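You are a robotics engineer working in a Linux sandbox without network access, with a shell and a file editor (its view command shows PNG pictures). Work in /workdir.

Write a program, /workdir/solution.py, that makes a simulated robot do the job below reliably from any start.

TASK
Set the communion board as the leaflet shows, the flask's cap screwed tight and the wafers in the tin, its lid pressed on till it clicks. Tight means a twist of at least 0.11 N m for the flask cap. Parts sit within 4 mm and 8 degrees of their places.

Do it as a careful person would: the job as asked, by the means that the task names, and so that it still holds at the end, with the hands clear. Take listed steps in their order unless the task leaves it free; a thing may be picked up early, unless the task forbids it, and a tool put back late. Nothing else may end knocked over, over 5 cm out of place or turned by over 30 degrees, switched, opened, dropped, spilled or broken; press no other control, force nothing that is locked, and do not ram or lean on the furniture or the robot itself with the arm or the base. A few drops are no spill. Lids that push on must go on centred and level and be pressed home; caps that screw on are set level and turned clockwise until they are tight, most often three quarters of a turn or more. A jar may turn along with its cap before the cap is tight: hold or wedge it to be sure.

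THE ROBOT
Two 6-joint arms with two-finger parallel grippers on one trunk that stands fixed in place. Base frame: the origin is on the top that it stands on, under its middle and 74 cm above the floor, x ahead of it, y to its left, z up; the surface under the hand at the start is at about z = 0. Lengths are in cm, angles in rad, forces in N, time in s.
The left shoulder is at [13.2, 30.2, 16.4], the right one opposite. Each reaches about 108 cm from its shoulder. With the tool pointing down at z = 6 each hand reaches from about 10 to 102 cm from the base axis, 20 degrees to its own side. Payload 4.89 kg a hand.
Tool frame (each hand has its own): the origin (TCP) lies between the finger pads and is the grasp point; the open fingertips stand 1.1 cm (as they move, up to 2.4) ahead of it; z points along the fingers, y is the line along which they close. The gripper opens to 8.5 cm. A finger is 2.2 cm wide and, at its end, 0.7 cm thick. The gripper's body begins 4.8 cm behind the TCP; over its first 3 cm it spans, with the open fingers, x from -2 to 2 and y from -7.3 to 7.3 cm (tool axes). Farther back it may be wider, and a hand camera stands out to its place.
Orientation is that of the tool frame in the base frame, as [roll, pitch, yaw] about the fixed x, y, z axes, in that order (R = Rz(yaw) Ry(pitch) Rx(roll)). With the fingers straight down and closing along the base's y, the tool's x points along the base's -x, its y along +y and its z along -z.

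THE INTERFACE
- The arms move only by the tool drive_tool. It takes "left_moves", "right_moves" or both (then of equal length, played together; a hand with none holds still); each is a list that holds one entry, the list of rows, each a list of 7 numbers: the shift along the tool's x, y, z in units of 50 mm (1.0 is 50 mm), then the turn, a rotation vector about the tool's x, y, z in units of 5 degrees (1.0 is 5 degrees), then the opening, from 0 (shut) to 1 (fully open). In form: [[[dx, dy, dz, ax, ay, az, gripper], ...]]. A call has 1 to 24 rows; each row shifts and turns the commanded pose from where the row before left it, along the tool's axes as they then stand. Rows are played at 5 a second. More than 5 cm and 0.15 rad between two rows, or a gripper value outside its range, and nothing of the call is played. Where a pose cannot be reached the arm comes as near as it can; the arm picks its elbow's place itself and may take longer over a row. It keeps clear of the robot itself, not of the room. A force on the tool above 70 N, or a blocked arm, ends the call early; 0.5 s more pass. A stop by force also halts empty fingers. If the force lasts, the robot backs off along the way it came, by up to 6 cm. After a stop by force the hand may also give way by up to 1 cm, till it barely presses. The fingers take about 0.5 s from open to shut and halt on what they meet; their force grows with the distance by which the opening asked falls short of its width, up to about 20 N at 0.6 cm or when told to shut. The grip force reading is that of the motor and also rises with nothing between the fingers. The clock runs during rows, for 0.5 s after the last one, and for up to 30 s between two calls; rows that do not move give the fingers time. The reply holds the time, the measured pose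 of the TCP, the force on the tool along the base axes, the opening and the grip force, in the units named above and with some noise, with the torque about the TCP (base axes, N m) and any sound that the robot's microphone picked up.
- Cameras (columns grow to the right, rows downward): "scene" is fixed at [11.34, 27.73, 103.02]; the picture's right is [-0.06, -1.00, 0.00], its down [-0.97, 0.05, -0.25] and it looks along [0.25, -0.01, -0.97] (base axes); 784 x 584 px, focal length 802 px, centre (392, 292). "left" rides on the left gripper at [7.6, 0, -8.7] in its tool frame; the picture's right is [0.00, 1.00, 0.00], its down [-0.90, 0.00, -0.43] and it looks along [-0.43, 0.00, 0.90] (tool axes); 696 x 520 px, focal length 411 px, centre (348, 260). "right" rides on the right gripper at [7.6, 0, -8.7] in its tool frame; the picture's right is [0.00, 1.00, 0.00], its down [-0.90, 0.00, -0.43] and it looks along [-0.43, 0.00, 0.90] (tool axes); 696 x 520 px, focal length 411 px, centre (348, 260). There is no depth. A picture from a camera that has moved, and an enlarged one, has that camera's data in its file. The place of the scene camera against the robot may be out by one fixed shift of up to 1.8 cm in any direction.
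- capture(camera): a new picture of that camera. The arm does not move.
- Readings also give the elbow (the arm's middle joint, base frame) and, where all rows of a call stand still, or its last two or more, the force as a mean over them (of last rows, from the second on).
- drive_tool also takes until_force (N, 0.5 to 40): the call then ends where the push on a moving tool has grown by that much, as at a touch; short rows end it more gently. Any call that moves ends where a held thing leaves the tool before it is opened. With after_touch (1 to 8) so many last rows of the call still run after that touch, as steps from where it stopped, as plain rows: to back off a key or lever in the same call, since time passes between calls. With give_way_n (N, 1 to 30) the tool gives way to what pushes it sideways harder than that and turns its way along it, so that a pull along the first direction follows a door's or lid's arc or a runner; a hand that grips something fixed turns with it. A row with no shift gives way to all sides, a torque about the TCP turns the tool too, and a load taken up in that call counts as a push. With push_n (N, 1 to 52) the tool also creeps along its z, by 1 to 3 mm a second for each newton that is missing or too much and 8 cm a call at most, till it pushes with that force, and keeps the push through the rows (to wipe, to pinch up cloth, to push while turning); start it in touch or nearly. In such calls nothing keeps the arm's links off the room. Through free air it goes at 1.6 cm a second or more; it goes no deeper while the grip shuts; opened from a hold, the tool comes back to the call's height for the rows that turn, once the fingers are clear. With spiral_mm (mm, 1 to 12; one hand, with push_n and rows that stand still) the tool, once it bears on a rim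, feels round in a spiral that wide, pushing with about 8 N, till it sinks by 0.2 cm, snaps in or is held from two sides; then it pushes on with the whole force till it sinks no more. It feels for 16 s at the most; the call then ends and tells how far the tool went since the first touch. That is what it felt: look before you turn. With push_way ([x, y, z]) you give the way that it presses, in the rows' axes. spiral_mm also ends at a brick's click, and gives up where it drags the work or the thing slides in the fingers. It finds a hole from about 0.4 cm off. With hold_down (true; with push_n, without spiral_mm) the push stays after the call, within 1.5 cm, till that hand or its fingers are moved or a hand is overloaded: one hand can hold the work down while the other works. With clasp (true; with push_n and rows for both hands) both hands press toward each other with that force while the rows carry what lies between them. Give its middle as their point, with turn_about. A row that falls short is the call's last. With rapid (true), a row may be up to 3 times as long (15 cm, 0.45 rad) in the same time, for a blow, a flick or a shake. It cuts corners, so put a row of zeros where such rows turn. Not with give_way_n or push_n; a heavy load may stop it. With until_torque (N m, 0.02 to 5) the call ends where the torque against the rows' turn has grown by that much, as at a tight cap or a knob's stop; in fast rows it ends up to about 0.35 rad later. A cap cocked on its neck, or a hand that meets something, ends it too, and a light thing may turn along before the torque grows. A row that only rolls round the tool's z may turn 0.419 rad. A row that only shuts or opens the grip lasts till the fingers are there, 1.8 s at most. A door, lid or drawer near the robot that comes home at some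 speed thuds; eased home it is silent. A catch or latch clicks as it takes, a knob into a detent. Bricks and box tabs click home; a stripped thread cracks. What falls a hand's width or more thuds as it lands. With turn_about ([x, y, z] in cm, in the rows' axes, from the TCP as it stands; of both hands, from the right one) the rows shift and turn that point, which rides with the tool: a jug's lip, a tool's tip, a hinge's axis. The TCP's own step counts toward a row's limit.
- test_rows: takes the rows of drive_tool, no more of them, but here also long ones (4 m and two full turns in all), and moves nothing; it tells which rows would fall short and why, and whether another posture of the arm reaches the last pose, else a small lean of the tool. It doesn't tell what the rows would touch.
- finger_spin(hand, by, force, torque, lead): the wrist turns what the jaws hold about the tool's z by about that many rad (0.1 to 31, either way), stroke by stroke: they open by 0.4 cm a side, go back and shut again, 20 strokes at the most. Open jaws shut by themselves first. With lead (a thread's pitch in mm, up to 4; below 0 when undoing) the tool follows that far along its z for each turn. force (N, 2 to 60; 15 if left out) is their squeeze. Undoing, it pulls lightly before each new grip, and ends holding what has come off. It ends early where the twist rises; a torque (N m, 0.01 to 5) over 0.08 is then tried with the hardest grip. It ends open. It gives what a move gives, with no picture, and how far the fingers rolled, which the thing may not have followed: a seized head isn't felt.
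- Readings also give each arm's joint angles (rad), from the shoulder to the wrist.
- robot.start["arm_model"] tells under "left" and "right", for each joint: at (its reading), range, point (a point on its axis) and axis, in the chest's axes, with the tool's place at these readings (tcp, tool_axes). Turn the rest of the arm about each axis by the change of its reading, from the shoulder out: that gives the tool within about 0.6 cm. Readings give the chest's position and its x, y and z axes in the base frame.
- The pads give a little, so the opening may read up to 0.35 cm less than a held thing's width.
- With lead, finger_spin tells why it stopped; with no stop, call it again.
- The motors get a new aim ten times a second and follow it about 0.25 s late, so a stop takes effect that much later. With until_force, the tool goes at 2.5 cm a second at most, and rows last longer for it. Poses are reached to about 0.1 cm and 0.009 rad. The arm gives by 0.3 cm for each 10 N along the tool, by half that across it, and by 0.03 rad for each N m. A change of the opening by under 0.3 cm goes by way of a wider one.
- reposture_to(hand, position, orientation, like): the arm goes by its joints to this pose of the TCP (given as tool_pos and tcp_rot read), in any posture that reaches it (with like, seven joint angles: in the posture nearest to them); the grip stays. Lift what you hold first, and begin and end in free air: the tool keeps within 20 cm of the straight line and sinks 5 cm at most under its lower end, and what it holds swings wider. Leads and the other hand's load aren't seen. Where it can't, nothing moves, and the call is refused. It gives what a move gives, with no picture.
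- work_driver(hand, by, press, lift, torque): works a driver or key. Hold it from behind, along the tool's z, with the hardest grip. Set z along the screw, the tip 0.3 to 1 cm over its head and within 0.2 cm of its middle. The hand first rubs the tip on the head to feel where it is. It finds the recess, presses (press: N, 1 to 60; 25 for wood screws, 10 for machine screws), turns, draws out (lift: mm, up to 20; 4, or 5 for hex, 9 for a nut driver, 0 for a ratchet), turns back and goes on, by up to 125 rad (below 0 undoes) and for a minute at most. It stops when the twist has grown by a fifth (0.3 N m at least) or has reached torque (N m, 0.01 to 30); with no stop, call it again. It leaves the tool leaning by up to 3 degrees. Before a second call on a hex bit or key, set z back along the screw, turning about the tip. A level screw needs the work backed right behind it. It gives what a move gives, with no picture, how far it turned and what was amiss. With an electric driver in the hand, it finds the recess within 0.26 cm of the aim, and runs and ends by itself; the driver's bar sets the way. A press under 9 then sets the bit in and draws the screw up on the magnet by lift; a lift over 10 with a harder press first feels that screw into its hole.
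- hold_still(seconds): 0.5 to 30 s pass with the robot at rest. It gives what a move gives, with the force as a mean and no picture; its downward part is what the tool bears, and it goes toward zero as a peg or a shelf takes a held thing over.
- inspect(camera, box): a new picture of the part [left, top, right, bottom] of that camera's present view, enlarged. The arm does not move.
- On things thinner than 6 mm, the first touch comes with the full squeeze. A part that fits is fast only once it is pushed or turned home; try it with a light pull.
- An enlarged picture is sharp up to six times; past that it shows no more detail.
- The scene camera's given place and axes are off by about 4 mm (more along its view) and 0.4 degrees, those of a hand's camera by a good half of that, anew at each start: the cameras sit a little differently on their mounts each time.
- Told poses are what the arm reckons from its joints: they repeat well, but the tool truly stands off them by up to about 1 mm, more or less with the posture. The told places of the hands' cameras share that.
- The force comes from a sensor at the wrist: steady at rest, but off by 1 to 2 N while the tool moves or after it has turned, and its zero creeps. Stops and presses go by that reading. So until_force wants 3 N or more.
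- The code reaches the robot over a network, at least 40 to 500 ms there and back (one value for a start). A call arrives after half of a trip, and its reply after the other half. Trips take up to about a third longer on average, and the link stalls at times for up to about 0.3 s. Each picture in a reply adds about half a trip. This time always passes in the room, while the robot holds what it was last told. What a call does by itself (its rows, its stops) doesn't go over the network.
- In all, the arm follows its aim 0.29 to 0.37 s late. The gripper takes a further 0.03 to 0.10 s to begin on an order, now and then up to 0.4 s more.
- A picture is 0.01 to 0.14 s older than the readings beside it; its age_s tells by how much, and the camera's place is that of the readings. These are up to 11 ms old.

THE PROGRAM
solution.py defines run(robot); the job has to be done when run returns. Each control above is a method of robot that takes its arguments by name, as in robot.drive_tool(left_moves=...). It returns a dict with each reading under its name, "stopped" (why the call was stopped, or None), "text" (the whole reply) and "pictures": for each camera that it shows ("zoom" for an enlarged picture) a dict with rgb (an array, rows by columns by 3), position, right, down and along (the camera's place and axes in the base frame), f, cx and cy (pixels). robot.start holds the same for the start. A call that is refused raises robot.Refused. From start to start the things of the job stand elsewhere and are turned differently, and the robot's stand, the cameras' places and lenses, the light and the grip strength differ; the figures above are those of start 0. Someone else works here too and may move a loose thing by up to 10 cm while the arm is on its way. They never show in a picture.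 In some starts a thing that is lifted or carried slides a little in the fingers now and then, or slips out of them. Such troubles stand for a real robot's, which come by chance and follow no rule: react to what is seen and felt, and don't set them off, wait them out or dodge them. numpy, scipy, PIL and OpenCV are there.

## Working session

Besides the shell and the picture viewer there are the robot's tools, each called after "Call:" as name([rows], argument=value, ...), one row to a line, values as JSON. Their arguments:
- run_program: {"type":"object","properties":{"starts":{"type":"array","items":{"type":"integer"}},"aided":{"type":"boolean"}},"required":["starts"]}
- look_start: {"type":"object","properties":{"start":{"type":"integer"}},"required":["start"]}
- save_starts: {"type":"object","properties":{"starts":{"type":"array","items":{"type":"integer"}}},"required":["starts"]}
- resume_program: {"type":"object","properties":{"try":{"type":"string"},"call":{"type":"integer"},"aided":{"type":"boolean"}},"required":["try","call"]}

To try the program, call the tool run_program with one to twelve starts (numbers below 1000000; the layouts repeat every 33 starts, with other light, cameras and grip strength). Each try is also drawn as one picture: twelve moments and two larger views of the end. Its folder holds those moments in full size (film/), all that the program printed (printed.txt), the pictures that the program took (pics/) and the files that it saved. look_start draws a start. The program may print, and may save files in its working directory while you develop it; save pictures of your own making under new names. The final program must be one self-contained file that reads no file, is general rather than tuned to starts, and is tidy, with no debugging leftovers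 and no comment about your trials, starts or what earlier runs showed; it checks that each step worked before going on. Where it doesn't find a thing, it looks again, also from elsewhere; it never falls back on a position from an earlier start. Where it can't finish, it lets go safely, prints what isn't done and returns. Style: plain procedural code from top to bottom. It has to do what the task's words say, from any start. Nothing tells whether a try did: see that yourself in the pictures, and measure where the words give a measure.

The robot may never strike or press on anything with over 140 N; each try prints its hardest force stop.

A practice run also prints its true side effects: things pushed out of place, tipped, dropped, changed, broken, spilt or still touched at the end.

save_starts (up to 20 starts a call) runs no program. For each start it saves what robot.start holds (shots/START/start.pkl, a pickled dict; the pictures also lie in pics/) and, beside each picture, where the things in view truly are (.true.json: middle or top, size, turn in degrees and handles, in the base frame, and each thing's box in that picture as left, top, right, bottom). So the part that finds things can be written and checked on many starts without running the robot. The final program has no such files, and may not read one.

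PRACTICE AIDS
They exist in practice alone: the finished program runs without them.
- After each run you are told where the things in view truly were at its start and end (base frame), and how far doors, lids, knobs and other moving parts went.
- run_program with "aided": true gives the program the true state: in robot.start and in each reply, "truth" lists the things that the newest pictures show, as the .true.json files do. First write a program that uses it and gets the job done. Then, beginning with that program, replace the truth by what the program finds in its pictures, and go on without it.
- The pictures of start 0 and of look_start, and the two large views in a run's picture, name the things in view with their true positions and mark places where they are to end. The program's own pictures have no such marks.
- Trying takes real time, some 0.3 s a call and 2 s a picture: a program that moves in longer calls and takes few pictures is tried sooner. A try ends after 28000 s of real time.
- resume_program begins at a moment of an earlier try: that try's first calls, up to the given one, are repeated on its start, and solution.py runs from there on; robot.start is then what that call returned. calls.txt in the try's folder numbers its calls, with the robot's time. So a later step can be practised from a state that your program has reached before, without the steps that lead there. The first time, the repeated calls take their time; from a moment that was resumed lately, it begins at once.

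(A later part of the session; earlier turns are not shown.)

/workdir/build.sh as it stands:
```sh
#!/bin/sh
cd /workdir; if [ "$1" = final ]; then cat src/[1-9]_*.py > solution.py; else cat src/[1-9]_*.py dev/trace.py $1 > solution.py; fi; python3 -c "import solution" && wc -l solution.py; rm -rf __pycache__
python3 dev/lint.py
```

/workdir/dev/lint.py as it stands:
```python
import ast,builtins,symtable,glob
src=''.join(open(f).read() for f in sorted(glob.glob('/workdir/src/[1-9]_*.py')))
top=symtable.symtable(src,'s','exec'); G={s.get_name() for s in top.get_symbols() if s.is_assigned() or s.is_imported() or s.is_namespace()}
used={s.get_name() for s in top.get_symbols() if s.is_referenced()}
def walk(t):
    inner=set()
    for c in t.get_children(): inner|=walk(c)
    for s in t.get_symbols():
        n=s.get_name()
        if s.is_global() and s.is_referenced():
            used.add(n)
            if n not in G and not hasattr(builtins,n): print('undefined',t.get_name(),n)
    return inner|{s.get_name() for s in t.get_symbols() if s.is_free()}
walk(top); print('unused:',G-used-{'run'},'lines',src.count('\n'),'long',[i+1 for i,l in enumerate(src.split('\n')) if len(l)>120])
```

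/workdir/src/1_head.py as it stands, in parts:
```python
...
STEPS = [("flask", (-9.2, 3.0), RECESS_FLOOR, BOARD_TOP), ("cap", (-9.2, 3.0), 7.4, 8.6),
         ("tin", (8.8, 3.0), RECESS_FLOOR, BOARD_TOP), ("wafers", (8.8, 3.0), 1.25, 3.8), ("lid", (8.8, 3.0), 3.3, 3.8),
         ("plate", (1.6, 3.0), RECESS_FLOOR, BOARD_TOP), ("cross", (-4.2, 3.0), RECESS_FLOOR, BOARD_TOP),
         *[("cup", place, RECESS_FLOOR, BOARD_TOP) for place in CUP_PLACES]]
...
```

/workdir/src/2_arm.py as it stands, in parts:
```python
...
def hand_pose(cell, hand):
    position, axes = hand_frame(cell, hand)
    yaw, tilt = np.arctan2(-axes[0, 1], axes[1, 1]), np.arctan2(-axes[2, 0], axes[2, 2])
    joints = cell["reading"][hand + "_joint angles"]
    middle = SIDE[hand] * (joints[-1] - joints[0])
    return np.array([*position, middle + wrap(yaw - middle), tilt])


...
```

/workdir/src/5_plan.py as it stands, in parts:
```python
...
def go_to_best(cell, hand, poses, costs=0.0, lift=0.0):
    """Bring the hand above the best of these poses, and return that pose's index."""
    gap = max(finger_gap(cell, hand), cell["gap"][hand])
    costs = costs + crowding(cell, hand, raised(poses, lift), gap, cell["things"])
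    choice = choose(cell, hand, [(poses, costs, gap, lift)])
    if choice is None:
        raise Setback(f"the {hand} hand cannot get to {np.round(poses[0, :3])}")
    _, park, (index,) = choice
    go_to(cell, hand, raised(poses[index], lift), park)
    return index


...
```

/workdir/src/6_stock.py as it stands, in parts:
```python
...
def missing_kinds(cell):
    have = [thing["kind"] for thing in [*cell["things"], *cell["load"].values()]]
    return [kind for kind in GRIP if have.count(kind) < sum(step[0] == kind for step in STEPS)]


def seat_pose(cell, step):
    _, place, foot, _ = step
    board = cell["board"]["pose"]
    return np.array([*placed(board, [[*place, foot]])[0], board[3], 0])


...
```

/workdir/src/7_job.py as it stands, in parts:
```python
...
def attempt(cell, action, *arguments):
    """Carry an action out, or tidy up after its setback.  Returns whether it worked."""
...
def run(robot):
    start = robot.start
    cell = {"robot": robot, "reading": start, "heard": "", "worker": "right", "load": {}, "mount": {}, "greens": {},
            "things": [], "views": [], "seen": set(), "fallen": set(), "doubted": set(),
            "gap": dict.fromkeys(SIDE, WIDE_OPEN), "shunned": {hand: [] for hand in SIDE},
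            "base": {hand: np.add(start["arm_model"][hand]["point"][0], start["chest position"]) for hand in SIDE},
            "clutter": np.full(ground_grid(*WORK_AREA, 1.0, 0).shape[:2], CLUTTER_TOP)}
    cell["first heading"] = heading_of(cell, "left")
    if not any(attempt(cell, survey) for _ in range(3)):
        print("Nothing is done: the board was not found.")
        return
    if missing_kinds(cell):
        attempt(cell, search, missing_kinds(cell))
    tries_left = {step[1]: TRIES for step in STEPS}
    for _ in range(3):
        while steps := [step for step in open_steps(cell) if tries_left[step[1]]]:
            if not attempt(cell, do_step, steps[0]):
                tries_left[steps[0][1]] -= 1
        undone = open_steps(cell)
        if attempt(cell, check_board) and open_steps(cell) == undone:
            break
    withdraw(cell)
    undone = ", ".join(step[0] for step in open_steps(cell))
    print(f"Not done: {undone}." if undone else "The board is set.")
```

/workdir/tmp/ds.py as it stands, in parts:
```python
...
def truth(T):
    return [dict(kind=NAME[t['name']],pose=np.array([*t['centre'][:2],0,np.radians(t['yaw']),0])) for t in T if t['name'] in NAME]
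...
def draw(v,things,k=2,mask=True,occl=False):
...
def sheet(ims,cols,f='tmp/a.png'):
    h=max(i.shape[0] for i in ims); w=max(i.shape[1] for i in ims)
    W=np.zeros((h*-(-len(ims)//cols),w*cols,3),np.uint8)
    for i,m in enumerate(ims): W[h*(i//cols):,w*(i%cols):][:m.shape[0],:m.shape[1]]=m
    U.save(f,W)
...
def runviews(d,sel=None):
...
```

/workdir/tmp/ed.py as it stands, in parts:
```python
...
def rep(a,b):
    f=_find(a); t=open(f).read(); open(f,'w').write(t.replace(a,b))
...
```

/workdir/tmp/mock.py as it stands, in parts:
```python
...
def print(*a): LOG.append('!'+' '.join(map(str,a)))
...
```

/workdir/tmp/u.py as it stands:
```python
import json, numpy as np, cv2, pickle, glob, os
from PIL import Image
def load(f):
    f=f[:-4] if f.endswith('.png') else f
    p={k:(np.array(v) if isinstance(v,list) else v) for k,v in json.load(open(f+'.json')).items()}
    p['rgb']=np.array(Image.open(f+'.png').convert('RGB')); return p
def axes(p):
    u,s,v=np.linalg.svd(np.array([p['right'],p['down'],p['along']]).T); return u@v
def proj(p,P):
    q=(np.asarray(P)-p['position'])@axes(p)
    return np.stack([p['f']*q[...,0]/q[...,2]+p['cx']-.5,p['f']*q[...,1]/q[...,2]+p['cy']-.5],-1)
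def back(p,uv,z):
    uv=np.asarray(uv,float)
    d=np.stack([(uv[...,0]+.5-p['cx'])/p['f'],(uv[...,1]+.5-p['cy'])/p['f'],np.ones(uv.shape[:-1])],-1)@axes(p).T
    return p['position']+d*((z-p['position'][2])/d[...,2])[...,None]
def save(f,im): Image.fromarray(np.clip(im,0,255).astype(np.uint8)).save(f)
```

```bash
cd /workdir && cat dev/trace.py; cat tmp/mock.py; cat tmp/ed.py; cat tmp/t1.py; ls runs | tail -8
```

```text
# ================= development tracing (not part of the final file)
import pickle as _pk, time as _tm, traceback as _tb
np.set_printoptions(precision=2,suppress=True,linewidth=220)
_L=[]; _P=[]; _S={}
def _log(*a):
    c=_S.get('cell'); _L.append('[%d %.0f] '%(_S.get('n',0),c['reading']['time_s'] if c else 0)+' '.join(str(x) for x in a))
def _state(cell):
    return _pk.loads(_pk.dumps({k:({a:b for a,b in v.items() if a not in('pictures','text')} if k=='reading' else v.astype(np.int8) if k=='clutter' else v) for k,v in cell.items() if k not in('robot','views','leeway','greens')}))
class _R:
    def __init__(s,r): s.r=r; s.start=r.start; s.Refused=r.Refused
    def __getattr__(s,name):
        def f(**kw):
            _S['n']=_S.get('n',0)+1
            r=getattr(s.r,name)(**kw)
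            if name=='capture':
                p={k:v for k,v in r['pictures'][kw['camera']].items() if k!='rgb'}
                _P.append(dict(pic=p,cam=kw['camera'],call=_S['n'],cell=_state(_S['cell']),truth=r.get('truth'),by=[x.name for x in _tb.extract_stack() if x.name!='g'][-3]))
            elif name=='test_rows':
                if 'fall short' in r['text']: _log('  test_rows:',r['text'][:200])
            else:
                h='left' if 'left_moves' in kw else 'right'
                ex={k:v for k,v in kw.items() if 'moves' not in k}
                if ex or r['stopped'] or r.get('heard') or 'out of reach' in r['text']:
                    _log('   ',h[0],ex,r[h+'_tool_pos'],'F',r[h+'_ft_force'],'Tz',r[h+'_torque'][2],'g',r[h+'_finger_gap'],(r['stopped'] or '').replace('the force on the tool changed by as much as was asked','touch').split('): ')[-1].split('; the comm')[0][:70],r.get('heard') or '',[v[:150] for k,v in r.items() if 'out of reach' in k or 'spiral' in k] or '')
            return r
        return f
def _wrap(name,after=None,before=None):
    f=globals()[name]
    def g(*a,**k):
        b=before(*a,**k) if before else None; t=_tm.process_time()
        r=f(*a,**k); _S['dt']=_tm.process_time()-t; _S['b']=b
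        if after: after(r,*a,**k)
        return r
    globals()[name]=g
def _th(t): return '%s%s'%(t['kind'],t['pose'])
_wrap('attempt',before=lambda c,a,*x:(_S.update(cell=c),_log('==',a.__name__,*x)))
_wrap('recover',before=lambda c:_log('!! SETBACK',__import__('sys').exc_info()[1]))
_wrap('take_stock',lambda r,c,*a:_log('stock %.1fs'%_S['dt'],len(c['views']),'views',*[_th(t) for t in c['things'][_S['b']:]],'missing',missing_kinds(c)),lambda c,*a:len(c['things']))
_wrap('candidates',lambda r,v,k,g,t=0,**kw:_log('   cand',k,'%.2f'%t,*['%.2f/%.1f(%.0f,%.0f)'%(s,w,*p[:2]) for s,w,p in r[:6 if k=='cup' else 3]]))
_wrap('calibrate',lambda r,c,h:_log('calib',h,c['mount'][h][:3],np.degrees(c['mount'][h][3:]),c['board']['pose']))
_wrap('plan_step',lambda r,c,s:_log('plan %.1fs'%_S['dt'],_th(r[0]),r[1]['hand'],'cost %.1f'%r[1]['cost'],'pick',r[1]['pick'],'park %.2f'%r[1]['park'][3],'' if r[1]['goal']['step'] else 'ASIDE'))
_wrap('find_route',lambda r,c,h,g:_log('  route',h,g,None if r is None else len(r),'%.1fs'%_S['dt']) if r is None or _S['dt']>2 else None)
def _rec(r,c,v,t,extra=()):
    s,w=likeness([v],t['kind'],r[0],others=[*others_than(c,t),*extra])
    _log('  see',t['kind'],(r[0]-t['pose'])[:4],'%.2f/%.1f'%(s[0],w[0]),'' if r[1] else 'NO')
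_wrap('recognise',_rec)
_wrap('check_hold',lambda r,c,h,v,p:_log('  hold',{GRIPPED:'G',CARRIED:'C',BUMPED:'B'}[p],c['load'][h]['kind'],c['load'][h]['hold']-_S['b'],'%.2f'%likeness([v],c['load'][h]['kind'],part_at(hand_pose(c,h),c['load'][h]['hold']))[0][0],'gap',finger_gap(c,h)),lambda c,h,v,p:c['load'][h]['hold'].copy())
_wrap('line_up',lambda r,c,h,g:_log('  landing',r))
_wrap('tighten',lambda r,*a:_log('twist',r))
_F=[]
_wrap('find_route',lambda r,c,h,g:_F.append((_S['n'],_state(c),h,g)) if r is None else None)
_run=run
def run(robot):
    try: _run(_R(robot))
    finally:
        open('log.txt','w').write('\n'.join(_L)+'\n'); _pk.dump(_P,open('data.pkl','wb')); _pk.dump(_F,open('fails.pkl','wb'))
# planner-only mock: perfect arm, no vision
exec(open('tmp/ds.py').read())
import copy
class Ref(Exception): pass
class Mock:
    Refused=Ref
    def __init__(s,cell): s.c=cell; s.r=dict(cell['reading']); s.minself=9; s.low=9
    def test_rows(s,**k): return {'text':''}
    def drive_tool(s,**k):
        h='left' if 'left_moves' in k else 'right'; r=dict(s.r); p=np.array(r[h+'_tool_pos'],float); R=Rotation.from_euler('xyz',r[h+'_tcp_rot']).as_matrix()
        for row in k[h+'_moves'][0]:
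            if np.linalg.norm(row[:3])>1.001 or (np.linalg.norm(row[3:6])>1.72 and np.abs(row[:5]).max()>0): raise Ref('long row')
            p=p+R@np.array(row[:3])*5; R=R@Rotation.from_rotvec(np.array(row[3:6])*5,degrees=True).as_matrix(); r['time_s']+=.2
        A=R@TOOL_TO_HAND; pose=np.array([*p,np.arctan2(-A[0,1],A[1,1]),np.arctan2(-A[2,0],A[2,2])]); a=posture(s.c,h,pose[None])
        r[h+'_tool_pos']=p; r[h+'_tcp_rot']=Rotation.from_matrix(R).as_euler('xyz'); r[h+'_joint angles']=[-SIDE[h]*a['heading'][0],0,0,0,0,0,SIDE[h]*a['roll'][0]]
        r[h+'_finger_gap']=max(row[6]*8.5,s.width if row[6]==0 else 0); r['stopped']=None; r['text']=''; r['time_s']+=.7; s.r=r; return r
_close=close_on
def close_on(cell,hand,kind,*a): cell['robot'].width=GRIP[kind][0]; _close(cell,hand,kind,*a)
def look(cell,hand): return None
def check_surroundings(*a): pass
def check_hold(*a): pass
def recognise(cell,view,thing,extra=()): return thing['pose'],True,True
def calibrate(cell,hand):
    for roll,z in ((2.1,16),(0,14),(-2.1,16)): look_with(cell,hand,cell['board']['pose'],z,roll)
    cell['mount'][hand]=np.zeros(6)
def screw_tight(cell,hand,cap): LOG.append('roll%.1f'%sum(roll_room(cell,hand)))
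def press_home(*a): pass
def search(cell,kinds): cell.pop('last place',None); raise Setback('search')
_ps=plan_step
def plan_step(cell,step):
    t,p=_ps(cell,step); LOG.append('%s:%s%.0f%s%s'%(t['kind'][:3],p['hand'][0],p['cost'],'' if p['goal']['step'] else 'A','' if p['hand']=='left' or p['park'][3]>2.8 else '@%.1f'%p['park'][3])); return t,p
def print(*a): LOG.append('!'+' '.join(map(str,a)))
import builtins; say=builtins.print
def state(d):
    P=pickle.load(open(d+'/data.pkl','rb')); c=next((p for p in P if p['by']=='pick_up'),P[-1])['cell']
    c['reading']=P[0]['cell']['reading']; c.update(views=[],seen={t['kind'] for t in c['things']},doubted=set(),shunned={h:[] for h in SIDE},worker='right'); c['first heading']=heading_of(c,'left'); c['clutter']=c['clutter'].astype(int)
    return c
def sim(c,steps=STEPS):
    global LOG; LOG=[]; c['robot']=Mock(c); chart_clutter(c); tries={s[1]:4 for s in STEPS}
    while st:=[s for s in open_steps(c) if tries[s[1]] and s in steps]:
        if not attempt(c,do_step,st[0]): tries[st[0][1]]-=1
    return [s[0] for s in open_steps(c) if s in steps]
def latest(): 
    D={}
    for d in sorted(glob.glob('runs/*_start*')):
        if int(d[5:8])>=16 and glob.glob(d+'/log.txt') and 'hold G' in open(d+'/log.txt').read(): D[int(d.split('start')[1])%33]=d
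    return dict(sorted(D.items()))
if __name__=='__main__':
    for s,d in latest().items():
        if sys.argv[1:] and str(s) not in sys.argv[1:]: continue
        c=state(d); t=time.time(); u=sim(c); attempt(c,check_board); withdraw(c); say(s,u,'%.0fs'%(time.time()-t),*LOG)
import re,glob
def _find(s):
    r=[f for f in glob.glob('src/[1-9]_*.py')+['dev/trace.py'] if s in open(f).read()]
    assert len(r)==1,(s,r); assert open(r[0]).read().count(s)==1,(s,'many'); return r[0]
def rep(a,b):
    f=_find(a); t=open(f).read(); open(f,'w').write(t.replace(a,b))
def fn(name,new):
    f=_find('\ndef %s('%name); t=open(f).read(); i=t.index('\ndef %s('%name)+1
    m=re.search(r'\n\n\n',t[i:]); j=i+m.start() if m else len(t.rstrip('\n'))
    new=new.strip('\n'); open(f,'w').write(t[:i]+new+t[j:] if new else t[:i-3]+t[j:])
import sys; A=sys.argv[1:]; __name__='x'
exec(open('tmp/why.py').read()); exec(open('tmp/mock.py').read().split('\n',2)[2])
_tr=travel
def travel(c,h,g):
    global print
    if find_route(c,h,g) is None:
        p=print; print=say; say(h); why(c,h,g); print=p
    _tr(c,h,g)
for s in A:
    c=state(latest()[int(s)]); sim(c); say(s,*LOG)
019_start6
019_start7
019_start8
019_start9
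020_start3
021_start0
022_start0
023_start4
```

```bash
cd /workdir && cat > tmp/q.py <<'E'
exec(open('tmp/ds.py').read())
T=pickle.load(open('tmp/allt.pkl','rb'))
print(type(T)); k=list(T)[0] if isinstance(T,dict) else 0
print(T[k][:3] if not isinstance(T[k],dict) else list(T[k].items())[:3])
E
python3 tmp/q.py; cat tmp/ds.py; cat tmp/why.py
```

```text
<class 'dict'>
[{'name': 'communion board', 'centre': [30.6, 14.3, 1.2], 'size': [25.0, 13.5, 2.4], 'yaw': -90.0, 'tilt': 0, 'foot_top_z': [0.0, 2.4], 'box': [339, 0, 656, 33]}, {'name': 'communion cup', 'centre': [40.6, 32.3, 1.9], 'size': [3.2, 3.1, 3.8], 'yaw': 28.0, 'tilt': 0, 'foot_top_z': [0.0, 3.8], 'box': [667, 59, 696, 95]}, {'name': 'communion cup', 'centre': [43.1, 15.0, 1.9], 'size': [3.2, 3.1, 3.8], 'yaw': 11.0, 'tilt': 0, 'foot_top_z': [0.0, 3.8], 'box': [470, 88, 516, 128]}]
import sys,time; sys.path.insert(0,'tmp')
import u as U, glob, pickle, json
import numpy as np
np.set_printoptions(precision=3,suppress=True,linewidth=200)
for f in sorted(glob.glob('src/[1-9]_*.py')): exec(compile(open(f).read(),f,'exec'))
NAME={'communion cup':'cup','juice flask':'flask','wafer pack':'wafers','footed plate':'plate','brass cross':'cross','flask cap':'cap','tin lid':'lid','bread tin':'tin','communion board':'board'}
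def mkcell(s):
    st=pickle.load(open(f'shots/{s%33}/start.pkl','rb'))
    return dict(robot=None,reading=st,heard='',gap={h:8.5 for h in SIDE},base={h:np.add(st['arm_model'][h]['point'][0],st['chest position']) for h in SIDE},greens={},mount={})
def truth(T):
    return [dict(kind=NAME[t['name']],pose=np.array([*t['centre'][:2],0,np.radians(t['yaw']),0])) for t in T if t['name'] in NAME]
def dataset(s):
    D,T=pickle.load(open(f'runs/013_start{s}/data.pkl','rb')); cell=mkcell(s)
    fs=[f for f in sorted(glob.glob(f'runs/013_start{s}/pics/*.png')) if '000_' not in f]; V=[]
    for d,f in zip(D,fs):
        d['rgb']=U.load(f)['rgb']; cell['reading']=d['reading']
        v=view_of(cell,d['cam'],d); v.update(tag=d['tag'],rgb=d['rgb'],file=f); V.append(v)
    return cell,V,truth(T)
def draw(v,things,k=2,mask=True,occl=False):
    im=v['rgb'].astype(float); im=(im/255)**.7*255
    if mask: im[v['range']<900]=im[v['range']<900]*.6+[60,0,60]
    im=cv2.resize(im.astype(np.uint8),None,fx=k,fy=k,interpolation=cv2.INTER_CUBIC)
    for t in things:
        p,n=outline(v,t['kind'],t['pose'],[o for o in things if o is not t] if occl else ())
        for q in project(v,placed(t['pose'],p)):
            if abs(q).max()<2000: cv2.circle(im,tuple(int(round(a)) for a in (q+.5)*k-.5),1,(0,255,255),-1)
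    return im
def crop(v,t,things=None,k=4,size=400,**kw):
    c=(project(v,middle_of(t['kind'],t['pose']))+.5)*k
    return cv2.getRectSubPix(draw(v,things or [t],k,**kw),(size,size),tuple(np.round(c)+.5))
def sheet(ims,cols,f='tmp/a.png'):
    h=max(i.shape[0] for i in ims); w=max(i.shape[1] for i in ims)
    W=np.zeros((h*-(-len(ims)//cols),w*cols,3),np.uint8)
    for i,m in enumerate(ims): W[h*(i//cols):,w*(i%cols):][:m.shape[0],:m.shape[1]]=m
    U.save(f,W)
def calibrated(s):
    cell,V,T=dataset(s); M=pickle.load(open('tmp/mounts.pkl','rb'))
    V=[remounted(v,M[s,v['camera']][5:]) if (s,v['camera']) in M else v for v in V]
    return cell,V,T
def runviews(d,sel=None):
    P=pickle.load(open(f'{d}/data.pkl','rb'))
    fs=sorted([f for f in glob.glob(f'{d}/pics/*.png') if '/000_' not in f],key=lambda f:int(f.split('/')[-1].split('_')[0])); V=[]; greens={}
    assert len(fs)==len(P),(len(fs),len(P))
    for i,(p,f) in enumerate(zip(P,fs)):
        if sel and not sel(p) and i>2: continue
        cell=dict(p['cell'],greens=greens,views=[]); pic=dict(p['pic'],rgb=U.load(f)['rgb'])
        v=view_of(cell,p['cam'],pic); v.update(rgb=pic['rgb'],file=f,cell=cell,call=p['call'],by=p['by'],truth=p['truth'])
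        if not sel or sel(p): V.append(v)
    return V
exec(open('tmp/ds.py').read())
def why(c,hand,goal):
    chart_clutter(c); start,other=hand_pose(c,hand),hand_pose(c,OTHER[hand]); gap=max(finger_gap(c,hand),c['gap'][hand])
    goal=unwound(c,hand,goal)[0]; lim=swing_range(c,hand)
    print('start',start,'goal',goal,'other',other,'lim',np.round(lim,2),'gap',gap,'self',self_clearance(c,hand,np.array([start,goal]),gap,other),'load',list(c['load']))
    rows=[]
    for _,rise,over,descent in routes(c,hand,start,goal):
        poses=np.array([start,*rise,*over,*descent]); balls=moving_balls(c,hand,poses,gap)
        known=np.minimum(thing_gaps(c['things'],balls).min(0),(balls[...,2]-balls[...,3]).min(1)); unk=clutter_gap(c,balls); al=slice(len(rise),-len(descent))
        sc=self_clearance(c,hand,poses[2:],gap,other)
        rows.append((posture(c,hand,poses[2:])['ok'].all(),within_reach(c,hand,poses[2:],lim).all(),known[al].min(),known.min(),known[0],known[-1],unk[al].min(),unk.min(),sc.min(),*poses[2:][sc.argmin()][:3]))
    rows=np.array(rows,float); print('ok sw kn_al kn k0 k1 un_al un self at'); print(rows[np.argsort(-np.minimum(rows[:,8]-3,np.minimum(rows[:,2]-.6,rows[:,6]))-10*rows[:,1])[:3]].round(1))
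if __name__=='__main__':
  for d in sys.argv[1:]:
    F=pickle.load(open(f'runs/{d}/fails.pkl','rb')); seen=[]
    for n,c,h,g in F:
        if n<34 or any(np.linalg.norm(g[:3]-s)<1 for s in seen): continue
        seen.append(g[:3]); print(d,n,h); why(c,h,g)
```

```bash
cd /workdir && cat > tmp/q.py <<'E'
exec(open('tmp/ds.py').read())
T=pickle.load(open('tmp/allt.pkl','rb'))
for s in T:
    t=truth(T[s]); b=[x for x in t if x['kind']=='board']
    if not b: print(s,'no board'); continue
    c={'board':b[0]}
    print(s,b[0]['pose'][[0,1,3]].round(1),[round(np.linalg.norm(seat_pose(c,st)[:2]-[6,42]),1) for st in (STEPS[0],STEPS[6])],[(x['kind'],round(np.linalg.norm(x['pose'][:2]-[6,-42]))) for x in t if np.linalg.norm(x['pose'][:2]-[6,-42])>85])
E
python3 tmp/q.py | sed 's/np.float64//g'
```

```text
0 [30.6 14.3 -1.6] [(33.2), (36.2)] [('plate', 101), ('cross', 95), ('cap', 88)]
1 [30.  14.5 -1.6] [(32.6), (35.7)] [('flask', 97), ('wafers', 104), ('plate', 87), ('cap', 99), ('lid', 90)]
2 [30.2 17.  -1.6] [(31.8), (34.4)] [('tin', 87), ('wafers', 96), ('plate', 95), ('lid', 87)]
3 [22.1 14.9  1.4] [(37.8), (33.4)] [('wafers', 90), ('plate', 105), ('cap', 91), ('lid', 95)]
4 [31.  16.  -1.5] [(32.3), (35.3)] [('cup', 107), ('plate', 91)]
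5 [28.8 14.3 -1.5] [(31.4), (34.7)] [('tin', 95), ('wafers', 90), ('plate', 101)]
6 [30.  19.5 -1.6] [(30.1), (32.6)] [('cup', 86), ('tin', 86), ('wafers', 95), ('plate', 98)]
7 [25.5 18.7 -1.6] [(26.7), (29.6)] [('flask', 97), ('wafers', 89), ('plate', 104), ('lid', 93)]
8 [21.6 20.   0. ] [(20.2), (22.2)] [('wafers', 97), ('plate', 105), ('cross', 88)]
9 [21.9 13.9  0.3] [(28.6), (28.7)] [('cup', 86), ('tin', 96), ('cap', 99)]
10 [25.4 11.  -1.6] [(31.3), (34.9)] [('cup', 95), ('flask', 91)]
11 [24.1  8.1  3.1] [(46.4), (43.3)] [('tin', 85), ('plate', 85), ('cross', 100), ('cap', 92), ('lid', 103)]
12 [19.5  9.7  2. ] [(44.3), (39.3)] [('cup', 89), ('cup', 86), ('tin', 86), ('plate', 96)]
13 [20.  18.3  1.2] [(32.5), (28.4)] [('tin', 86), ('wafers', 93), ('plate', 98)]
14 [20.4 10.8  3. ] [(42.1), (39.1)] [('cup', 90), ('plate', 104), ('cross', 98), ('lid', 88)]
15 [19.7 11.   0.2] [(30.4), (30.4)] [('tin', 101), ('wafers', 89), ('cap', 95)]
16 [16.4 17.6 -1.7] [(21.0), (24.7)] [('cup', 89), ('lid', 100)]
17 [24.2 17.2 -1.8] [(28.8), (30.9)] [('flask', 103), ('tin', 95), ('wafers', 88), ('lid', 88)]
18 [26.2 13.6  1.4] [(40.5), (36.3)] [('cup', 91), ('flask', 98), ('tin', 87), ('lid', 102)]
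19 [24.9 10.1  2.7] [(46.5), (42.2)] [('cup', 95), ('cap', 97)]
20 [30.  14.5 -1.6] [(32.6), (35.7)] [('wafers', 87), ('plate', 95)]
21 [26.3 16.8 -1.7] [(29.3), (31.9)] [('cup', 96), ('tin', 99), ('plate', 93), ('cap', 88)]
22 [31.5 15.  -1.6] [(33.4), (36.4)] [('wafers', 95), ('plate', 86)]
23 [30.2 15.  -1.5] [(32.0), (35.2)] []
24 [32.6 14.7 -1.5] [(34.2), (37.3)] [('plate', 101), ('lid', 95)]
25 [31.8 11.7 -1.5] [(35.4), (38.7)] [('flask', 99), ('plate', 92)]
26 [17.9 13.2  0. ] [(26.1), (27.0)] [('tin', 85), ('cap', 91)]
27 [30.  14.5 -1.6] [(32.6), (35.7)] [('tin', 86), ('plate', 98), ('cap', 94)]
28 [24.7  8.2  3.1] [(46.5), (43.5)] [('cup', 102), ('plate', 90), ('cap', 101)]
29 [22.3 11.3 -1.5] [(28.0), (32.3)] [('cup', 86), ('plate', 96)]
30 [23.4 12.2 -3.1] [(42.0), (39.2)] [('tin', 91), ('wafers', 85), ('cross', 95)]
31 [18.7 19.9 -0.1] [(18.3), (20.6)] [('cross', 91), ('lid', 94)]
32 [31.7 13.3 -1.7] [(35.5), (38.2)] [('cup', 92), ('wafers', 91), ('plate', 95), ('cross', 87)]
```

```bash
cd /workdir && cat > tmp/e.py <<'E'
exec(open('tmp/ed.py').read())
rep('''        attempt(cell, search, missing_kinds(cell))
    tries_left''','''        attempt(cell, search, missing_kinds(cell))
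    # A flask that stands close to the left shoulder will bar that arm from the board, which its camera is set up on.
    if np.linalg.norm((seat_pose(cell, STEPS[0]) - cell["base"]["left"])[:2]) < 23:
        attempt(cell, calibrate, "left")
    tries_left''')
rep('cannot get to {np.round(poses[0, :3])}','cannot get to {np.round(poses[:, :3].mean(0))}')
E
python3 tmp/e.py; ./build.sh
```

```text
1696 solution.py
unused: set() lines 1638 long [407, 837, 845, 975, 987, 1194, 1331, 1337]
```

Call:
run_program(starts=[3,4,5,6,7,8], aided=true)

```text
start 3: the program crashed; ended at 57 s after 36 calls; force stops 0; side effects: none; picture: runs/024_start3/film.png
truly, at the start (base frame, cm): communion board middle [22.1, 14.9, 1.2], turned 83.0 degrees; communion cup middle [34.1, 6.8, 1.9], turned -155.0 degrees; communion cup middle [4.4, 24.2, 1.9], turned 70.0 degrees; communion cup middle [39.6, 30.9, 1.9], turned 65.0 degrees; communion cup middle [44.7, 9.4, 1.9], turned -49.0 degrees; juice flask middle [17.8, 40.6, 3.9], turned 0.0 degrees; bread tin middle [26.9, 35.9, 1.5], turned -121.0 degrees; wafer pack middle [32.8, 44.0, 1.7], turned 7.0 degrees; footed plate middle [51.8, 52.7, 1.7], turned 94.0 degrees; brass cross middle [45.3, 18.0, 5.3], turned 159.0 degrees; flask cap middle [42.8, 41.7, 0.8], turned -135.0 degrees; tin lid middle [26.2, 50.4, 0.9], turned 0.0 degrees; marker leaflet middle [62.1, -18.0, 13.3], turned -90.0 degrees; oak plinth middle [21.5, 69.0, 2.2], turned -90.0 degrees; ledge bar middle [7.5, 69.0, 0.7], turned -88.0 degrees; thumb nut middle [0.3, 64.5, 0.8], turned 90.0 degrees
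truly, at the end (base frame, cm): communion board middle [22.1, 14.9, 1.2], turned 83.0 degrees; communion cup middle [34.1, 6.8, 1.9], turned -155.0 degrees; communion cup middle [4.4, 24.2, 1.9], turned 70.0 degrees; communion cup middle [39.6, 30.9, 1.9], turned 65.0 degrees; juice flask middle [17.8, 40.6, 3.9], turned 0.0 degrees; wafer pack middle [32.8, 44.0, 1.7], turned 7.0 degrees; footed plate middle [51.8, 52.7, 1.7], turned 94.0 degrees; brass cross middle [45.3, 18.0, 5.3], turned 159.0 degrees; flask cap middle [42.8, 41.7, 0.8], turned -135.0 degrees; tin lid middle [26.2, 50.4, 0.9], turned 0.0 degrees; filling stand middle [29.0, -9.0, 1.9], turned -90.0 degrees; ink cartridge middle [41.5, -7.2, 5.0], turned -90.0 degrees; cartridge block middle [41.5, -10.0, 1.4], turned -90.0 degrees; ink cartridge middle [41.5, -12.8, 5.0], turned -90.0 degrees; communion leaflet middle [61.9, 25.5, 13.3], turned -90.0 degrees; marker tip middle [39.0, -22.0, 2.8], turned 90.0 degrees
Traceback (most recent call last):
  File "solution.py", line 1694, in run
    try: _run(_R(robot))
         ~~~~^^^^^^^^^^^
  File "solution.py", line 1626, in run
    if np.linalg.norm((seat_pose(cell, STEPS[0]) - cell["base"]["left"])[:2]) < 23:
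                       ~~~~~~~~~~~~~~~~~~~~~~~~~~^~~~~~~~~~~~~~~~~~~~~~
ValueError: operands could not be broadcast together with shapes (5,) (3,)

start 4: the program crashed; ended at 90 s after 46 calls; force stops 0; side effects: none; picture: runs/024_start4/film.png
truly, at the start (base frame, cm): communion board middle [31.0, 16.0, 1.2], turned -88.0 degrees; communion cup middle [54.4, 53.2, 1.9], turned 58.0 degrees; communion cup middle [28.6, 33.5, 1.9], turned 74.0 degrees; communion cup middle [46.9, 9.6, 1.9], turned -11.0 degrees; communion cup middle [44.1, 21.9, 1.9], turned -63.0 degrees; juice flask middle [42.9, 30.5, 3.9], turned -164.0 degrees; bread tin middle [4.7, 27.7, 1.5], turned 36.0 degrees; wafer pack middle [47.3, 15.0, 1.7], turned 97.0 degrees; footed plate middle [37.7, 43.4, 1.7], turned 145.0 degrees; flask cap middle [17.4, 26.5, 0.8], turned -75.0 degrees; tin lid middle [17.4, 14.8, 0.9], turned 78.0 degrees; ink cartridge middle [41.5, -7.2, 5.0], turned -90.0 degrees; notched side middle [24.1, 94.0, 7.6], turned -90.0 degrees; communion leaflet middle [62.0, 27.0, 13.3], turned -90.0 degrees; bible stand leaflet middle [45.4, 81.0, 13.3], turned -90.0 degrees; notched side middle [24.1, 88.0, 7.6], turned -90.0 degrees
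truly, at the end (base frame, cm): communion board middle [31.0, 16.0, 1.2], turned -88.0 degrees; communion cup middle [54.4, 53.2, 1.9], turned 58.0 degrees; communion cup middle [28.6, 33.5, 1.9], turned 74.0 degrees; communion cup middle [46.9, 9.6, 1.9], turned -11.0 degrees; communion cup middle [44.1, 21.9, 1.9], turned -63.0 degrees; juice flask middle [42.9, 30.5, 3.9], turned -164.0 degrees; bread tin middle [4.7, 27.7, 1.5], turned 36.0 degrees; wafer pack middle [47.3, 15.0, 1.7], turned 97.0 degrees; footed plate middle [37.7, 43.4, 1.7], turned 145.0 degrees; brass cross middle [24.1, 43.1, 5.3], turned -15.0 degrees; flask cap middle [17.4, 26.5, 0.8], turned -75.0 degrees; tin lid middle [17.4, 14.8, 0.9], turned 78.0 degrees; communion leaflet middle [62.0, 27.0, 13.3], turned -90.0 degrees
Traceback (most recent call last):
  File "solution.py", line 1694, in run
    try: _run(_R(robot))
         ~~~~^^^^^^^^^^^
  File "solution.py", line 1626, in run
    if np.linalg.norm((seat_pose(cell, STEPS[0]) - cell["base"]["left"])[:2]) < 23:
                       ~~~~~~~~~~~~~~~~~~~~~~~~~~^~~~~~~~~~~~~~~~~~~~~~
ValueError: operands could not be broadcast together with shapes (5,) (3,)

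start 5: the program crashed; ended at 187 s after 101 calls; force stops 0; side effects: none; picture: runs/024_start5/film.png
truly, at the start (base frame, cm): communion board middle [28.8, 14.3, 1.2], turned -88.0 degrees; communion cup middle [45.9, 28.8, 1.9], turned -22.0 degrees; communion cup middle [39.6, 24.1, 1.9], turned -159.0 degrees; communion cup middle [42.2, 18.6, 1.9], turned -81.0 degrees; communion cup middle [44.6, 5.1, 1.9], turned 171.0 degrees; juice flask middle [14.5, 23.1, 3.9], turned -3.0 degrees; bread tin middle [31.5, 49.8, 1.5], turned 0.0 degrees; wafer pack middle [34.9, 42.9, 1.7], turned 172.0 degrees; footed plate middle [42.5, 52.6, 1.7], turned -28.0 degrees; brass cross middle [31.9, 36.3, 5.3], turned 117.0 degrees; flask cap middle [25.7, 35.3, 0.8], turned -150.0 degrees; tin lid middle [17.5, 34.1, 0.9], turned 4.0 degrees; bible stand leaflet middle [45.4, 81.0, 13.3], turned -90.0 degrees; notched side middle [24.1, 88.0, 7.6], turned -90.0 degrees; notched side middle [24.1, 94.0, 7.6], turned -90.0 degrees; ink cartridge middle [41.5, -7.2, 5.0], turned -90.0 degrees
truly, at the end (base frame, cm): communion board middle [28.8, 14.3, 1.2], turned -88.0 degrees; communion cup middle [39.6, 24.1, 1.9], turned -159.0 degrees; communion cup middle [42.2, 18.6, 1.9], turned -81.0 degrees; communion cup middle [44.6, 5.1, 1.9], turned 171.0 degrees; juice flask middle [14.5, 23.1, 3.9], turned -3.0 degrees; bread tin middle [31.5, 49.8, 1.5], turned 0.0 degrees; wafer pack middle [34.9, 42.9, 1.7], turned 172.0 degrees; footed plate middle [42.5, 52.6, 1.7], turned -28.0 degrees; brass cross middle [31.9, 36.3, 5.3], turned 117.0 degrees; flask cap middle [25.7, 35.3, 0.8], turned -150.0 degrees; tin lid middle [17.5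, 34.1, 0.9], turned 4.0 degrees; filling stand middle [29.0, -9.0, 1.9], turned -90.0 degrees; ink cartridge middle [41.5, -7.2, 5.0], turned -90.0 degrees; cartridge block middle [41.5, -10.0, 1.4], turned -90.0 degrees; communion leaflet middle [61.9, 25.5, 13.3], turned -90.0 degrees
Setback: the board is not where it was.
Setback: the board is not where it was.
Traceback (most recent call last):
  File "solution.py", line 1694, in run
    try: _run(_R(robot))
         ~~~~^^^^^^^^^^^
  File "solution.py", line 1626, in run
    if np.linalg.norm((seat_pose(cell, STEPS[0]) - cell["base"]["left"])[:2]) < 23:
                       ~~~~~~~~~~~~~~~~~~~~~~~~~~^~~~~~~~~~~~~~~~~~~~~~
ValueError: operands could not be broadcast together with shapes (5,) (3,)

start 6: the program crashed; ended at 53 s after 34 calls; force stops 0; side effects: none; picture: runs/024_start6/film.png
truly, at the start (base frame, cm): communion board middle [30.0, 19.5, 1.2], turned -90.0 degrees; communion cup middle [22.1, 36.0, 1.9], turned 78.0 degrees; communion cup middle [37.3, 37.9, 1.9], turned 58.0 degrees; communion cup middle [41.9, 5.7, 1.9], turned 109.0 degrees; communion cup middle [43.7, 11.5, 1.9], turned 40.0 degrees; juice flask middle [43.9, 18.3, 3.9], turned 74.0 degrees; bread tin middle [29.1, 40.7, 1.5], turned 44.0 degrees; wafer pack middle [35.2, 48.3, 1.7], turned 66.0 degrees; footed plate middle [43.7, 48.2, 1.7], turned -82.0 degrees; brass cross middle [48.2, 29.3, 5.3], turned 88.0 degrees; flask cap middle [16.4, 18.3, 0.8], turned 7.0 degrees; tin lid middle [42.0, 27.7, 0.9], turned -126.0 degrees; ink cartridge middle [41.5, -2.2, 5.0], turned -90.0 degrees; ink cartridge middle [41.5, -7.8, 5.0], turned -90.0 degrees; cartridge block middle [41.5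, -5.0, 1.4], turned -90.0 degrees; communion leaflet middle [61.9, 30.5, 13.3], turned -90.0 degrees
truly, at the end (base frame, cm): communion board middle [30.0, 19.5, 1.2], turned -90.0 degrees; communion cup middle [37.3, 37.9, 1.9], turned 58.0 degrees; communion cup middle [41.9, 5.7, 1.9], turned 109.0 degrees; communion cup middle [43.7, 11.5, 1.9], turned 40.0 degrees; juice flask middle [43.9, 18.3, 3.9], turned 74.0 degrees; bread tin middle [29.1, 40.7, 1.5], turned 44.0 degrees; wafer pack middle [35.2, 48.3, 1.7], turned 66.0 degrees; footed plate middle [43.7, 48.2, 1.7], turned -82.0 degrees; brass cross middle [48.2, 29.3, 5.3], turned 88.0 degrees; flask cap middle [16.4, 18.3, 0.8], turned 7.0 degrees; tin lid middle [42.0, 27.7, 0.9], turned -126.0 degrees; ink cartridge middle [41.5, -2.2, 5.0], turned -90.0 degrees; filling stand middle [29.0, -4.0, 1.9], turned -90.0 degrees; cartridge block middle [41.5, -5.0, 1.4], turned -90.0 degrees; communion leaflet middle [61.9, 30.5, 13.3], turned -90.0 degrees; marker barrel middle [28.3, -16.6, 1.1], turned -85.0 degrees
Traceback (most recent call last):
  File "solution.py", line 1694, in run
    try: _run(_R(robot))
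         ~~~~^^^^^^^^^^^
  File "solution.py", line 1626, in run
    if np.linalg.norm((seat_pose(cell, STEPS[0]) - cell["base"]["left"])[:2]) < 23:
                       ~~~~~~~~~~~~~~~~~~~~~~~~~~^~~~~~~~~~~~~~~~~~~~~~
ValueError: operands could not be broadcast together with shapes (5,) (3,)

start 7: the program crashed; ended at 56 s after 34 calls; force stops 0; side effects: none; picture: runs/024_start7/film.png
truly, at the start (base frame, cm): communion board middle [25.5, 18.7, 1.2], turned -91.0 degrees; communion cup middle [36.8, 15.5, 1.9], turned -164.0 degrees; communion cup middle [36.7, 27.2, 1.9], turned 179.0 degrees; communion cup middle [37.8, 6.1, 1.9], turned -147.0 degrees; communion cup middle [42.9, 15.7, 1.9], turned 19.0 degrees; juice flask middle [35.3, 50.0, 3.9], turned -148.0 degrees; bread tin middle [18.4, 40.3, 1.5], turned -82.0 degrees; wafer pack middle [40.5, 40.4, 1.7], turned -73.0 degrees; footed plate middle [33.8, 58.6, 1.7], turned -108.0 degrees; brass cross middle [27.7, 38.0, 5.3], turned -75.0 degrees; flask cap middle [13.4, 24.0, 0.8], turned -96.0 degrees; tin lid middle [26.9, 49.0, 0.9], turned 44.0 degrees; ink cartridge middle [36.5, -2.2, 5.0], turned -90.0 degrees; notched side middle [19.1, 93.0, 7.6], turned -90.0 degrees; ink cartridge middle [36.5, -7.8, 5.0], turned -90.0 degrees; communion leaflet middle [56.9, 30.5, 13.3], turned -90.0 degrees
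truly, at the end (base frame, cm): communion board middle [25.5, 18.7, 1.2], turned -91.0 degrees; communion cup middle [36.8, 15.5, 1.9], turned -164.0 degrees; communion cup middle [36.7, 27.2, 1.9], turned 179.0 degrees; communion cup middle [37.8, 6.1, 1.9], turned -147.0 degrees; communion cup middle [42.9, 15.7, 1.9], turned 19.0 degrees; juice flask middle [35.3, 50.0, 3.9], turned -148.0 degrees; bread tin middle [18.4, 40.3, 1.5], turned -82.0 degrees; wafer pack middle [40.5, 40.4, 1.7], turned -73.0 degrees; footed plate middle [33.8, 58.6, 1.7], turned -108.0 degrees; brass cross middle [27.7, 38.0, 5.3], turned -75.0 degrees; flask cap middle [13.4, 24.0, 0.8], turned -96.0 degrees; tin lid middle [26.9, 49.0, 0.9], turned 44.0 degrees; ink cartridge middle [36.5, -2.2, 5.0], turned -90.0 degrees; filling stand middle [24.0, -4.0, 1.9], turned -90.0 degrees; cartridge block middle [36.5, -5.0, 1.4], turned -90.0 degrees; ink cartridge middle [36.5, -7.8, 5.0], turned -90.0 degrees
Traceback (most recent call last):
  File "solution.py", line 1694, in run
    try: _run(_R(robot))
         ~~~~^^^^^^^^^^^
  File "solution.py", line 1626, in run
    if np.linalg.norm((seat_pose(cell, STEPS[0]) - cell["base"]["left"])[:2]) < 23:
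                       ~~~~~~~~~~~~~~~~~~~~~~~~~~^~~~~~~~~~~~~~~~~~~~~~
ValueError: operands could not be broadcast together with shapes (5,) (3,)

start 8: the program crashed; ended at 77 s after 38 calls; force stops 0; side effects: none; picture: runs/024_start8/film.png
truly, at the start (base frame, cm): communion board middle [21.6, 20.0, 1.2], turned 1.0 degrees; communion cup middle [47.7, 30.2, 1.9], turned -125.0 degrees; communion cup middle [39.4, 7.5, 1.9], turned -156.0 degrees; communion cup middle [41.1, 13.6, 1.9], turned 41.0 degrees; juice flask middle [36.4, 32.6, 3.9], turned 172.0 degrees; bread tin middle [18.8, 34.3, 1.5], turned -46.0 degrees; wafer pack middle [17.2, 54.1, 1.7], turned 147.0 degrees; footed plate middle [40.6, 56.9, 1.7], turned 113.0 degrees; brass cross middle [43.5, 37.2, 5.3], turned 4.0 degrees; flask cap middle [39.3, 19.1, 0.8], turned -170.0 degrees; marker leaflet middle [61.9, -13.0, 13.3], turned -90.0 degrees; bible stand leaflet middle [45.4, 86.0, 13.3], turned -90.0 degrees; notched side middle [24.1, 93.0, 7.6], turned -90.0 degrees; ink cartridge middle [41.5, -2.2, 5.0], turned -90.0 degrees; ink cartridge middle [41.5, -7.8, 5.0], turned -90.0 degrees; notched side middle [24.1, 99.0, 7.6], turned -90.0 degrees
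truly, at the end (base frame, cm): communion board middle [21.6, 20.0, 1.2], turned 1.0 degrees; communion cup middle [24.2, 52.5, 1.9], turned 71.0 degrees; communion cup middle [47.7, 30.2, 1.9], turned -125.0 degrees; communion cup middle [39.4, 7.5, 1.9], turned -156.0 degrees; communion cup middle [41.1, 13.6, 1.9], turned 41.0 degrees; juice flask middle [36.4, 32.6, 3.9], turned 172.0 degrees; bread tin middle [18.8, 34.3, 1.5], turned -46.0 degrees; wafer pack middle [17.2, 54.1, 1.7], turned 147.0 degrees; footed plate middle [40.6, 56.9, 1.7], turned 113.0 degrees; brass cross middle [43.5, 37.2, 5.3], turned 4.0 degrees; flask cap middle [39.3, 19.1, 0.8], turned -170.0 degrees; tin lid middle [31.5, 43.9, 0.9], turned -40.0 degrees; communion leaflet middle [61.9, 30.5, 13.3], turned -90.0 degrees; ink cartridge middle [41.5, -2.2, 5.0], turned -90.0 degrees; filling stand middle [29.0, -4.0, 1.9], turned -90.0 degrees; ink cartridge middle [41.5, -7.8, 5.0], turned -90.0 degrees
Traceback (most recent call last):
  File "solution.py", line 1694, in run
    try: _run(_R(robot))
         ~~~~^^^^^^^^^^^
  File "solution.py", line 1626, in run
    if np.linalg.norm((seat_pose(cell, STEPS[0]) - cell["base"]["left"])[:2]) < 23:
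                       ~~~~~~~~~~~~~~~~~~~~~~~~~~^~~~~~~~~~~~~~~~~~~~~~
ValueError: operands could not be broadcast together with shapes (5,) (3,)
```

```bash
cd /workdir && cat > tmp/e.py <<'E'
exec(open('tmp/ed.py').read())
rep('''np.linalg.norm((seat_pose(cell, STEPS[0]) - cell["base"]["left"])[:2]) < 23''','''np.linalg.norm(seat_pose(cell, STEPS[0])[:2] - cell["base"]["left"][:2]) < 23''')
E
python3 tmp/e.py; ./build.sh; cut -c1-200 runs/024_start5/log.txt | grep -v cand; grep -v cand runs/024_start4/log.txt | cut -c1-200
cat > tmp/q.py <<'E'
exec(open('tmp/ds.py').read())
V=runviews('runs/024_start5')
ims=[]
for v in V:
    if v['by']=='look_with':
        b=v['cell']['board']; print(v['call'],hand_pose(v['cell'],'right'),b['pose'])
        ims.append(draw(v,[b],1))
sheet(ims[:6],3)
E
python3 tmp/q.py
```

```text
1696 solution.py
unused: set() lines 1638 long [407, 837, 845, 975, 987, 1194, 1331, 1337]
[0 0] == survey
[14 22]   route right [30.   33.   31.    2.   -0.15] None 0.0s
[35 66] !! SETBACK the board is not where it was
[35 66] == survey
[49 86]   route right [30.   33.   31.    2.   -0.15] None 0.0s
[70 131] !! SETBACK the board is not where it was
[70 131] == survey
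[84 151]   route right [30.   33.   31.    2.   -0.15] None 0.0s
[101 187] calib right [-0.32  0.54  0.25] [ 0.08 -0.11  0.2 ] [28.74 14.25 -0.01  4.75  0.  ]
[101 187] stock 11.1s 9 views lid[17.43 34.02  0.    0.04 -0.  ] cap[25.71 35.28  0.    0.01 -0.  ] plate[42.43 52.55  0.    0.01 -0.  ] cup[39.56 24.03  0.    0.02 -0.  ] cup[42.28 18.54  0.    0.01 
[0 0] == survey
[16 19]   route right [30.   33.   31.    2.   -0.15] None 0.0s
[33 50] calib right [0.03 0.21 0.08] [ 0.06 -0.04  0.04] [30.9  16.06 -0.01  4.74 -0.  ]
[33 50] stock 12.9s 9 views lid[17.33 14.82 -0.    0.03 -0.  ] cap[17.36 26.52 -0.    0.    0.  ] wafers[47.21 15.1   0.    0.03 -0.  ] plate[37.72 43.43 -0.   -0.03  0.  ] cup[44.07 22.    0.    0.03
[33 50] == search ['cup']
[34 50]   test_rows: right hand would fall short: row 19, 20, 21, 22 (row 19: the arm would meet the other arm; short by 0.5 cm and 0.087 rad; no clear posture reaches the last pose from here; it does
[34 50]   route right [28.  26.  31.   1.9  0. ] None 0.0s
[34 50]   route right [30.   35.   31.    2.3  -0.15] None 0.0s
[34 50]   route right [34.  42.  28.   2.6 -0.2] None 0.0s
[38 71] stock 2.0s 10 views missing ['cup']
[38 71]   route left [41.   35.42 64.    0.2   0.  ] None 0.0s
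[46 89] stock 3.2s 11 views cup[54.4  53.46 -0.   -0.01  0.  ] missing []
23 [28.37  13.67  15.98   3.065 -0.002] [28.346 13.712  0.     4.748  0.   ]
27 [28.35  13.66  14.01   0.962 -0.003] [28.346 13.712  0.     4.748  0.   ]
31 [28.37  13.68  16.01  -1.135 -0.004] [28.346 13.712  0.     4.748  0.   ]
35 [28.34  13.64  27.96   0.962 -0.003] [28.346 13.712  0.     4.748  0.   ]
58 [28.29  13.7   16.05   3.063 -0.   ] [28.35  13.697  0.     4.748  0.   ]
62 [28.34  13.7   14.1    0.962 -0.002] [28.35  13.697  0.     4.748  0.   ]
66 [28.33  13.68  15.92  -1.133  0.002] [28.35  13.697  0.     4.748  0.   ]
70 [28.33  13.68  27.98   0.962 -0.003] [28.35  13.697  0.     4.748  0.   ]
93 [28.34  13.75  15.93   3.063 -0.   ] [28.364 13.708  0.     4.748  0.   ]
97 [28.37  13.72  14.     0.962  0.002] [28.364 13.708  0.     4.748  0.   ]
101 [28.38  13.71  16.01  -1.133  0.005] [28.364 13.708  0.     4.748  0.   ]
```

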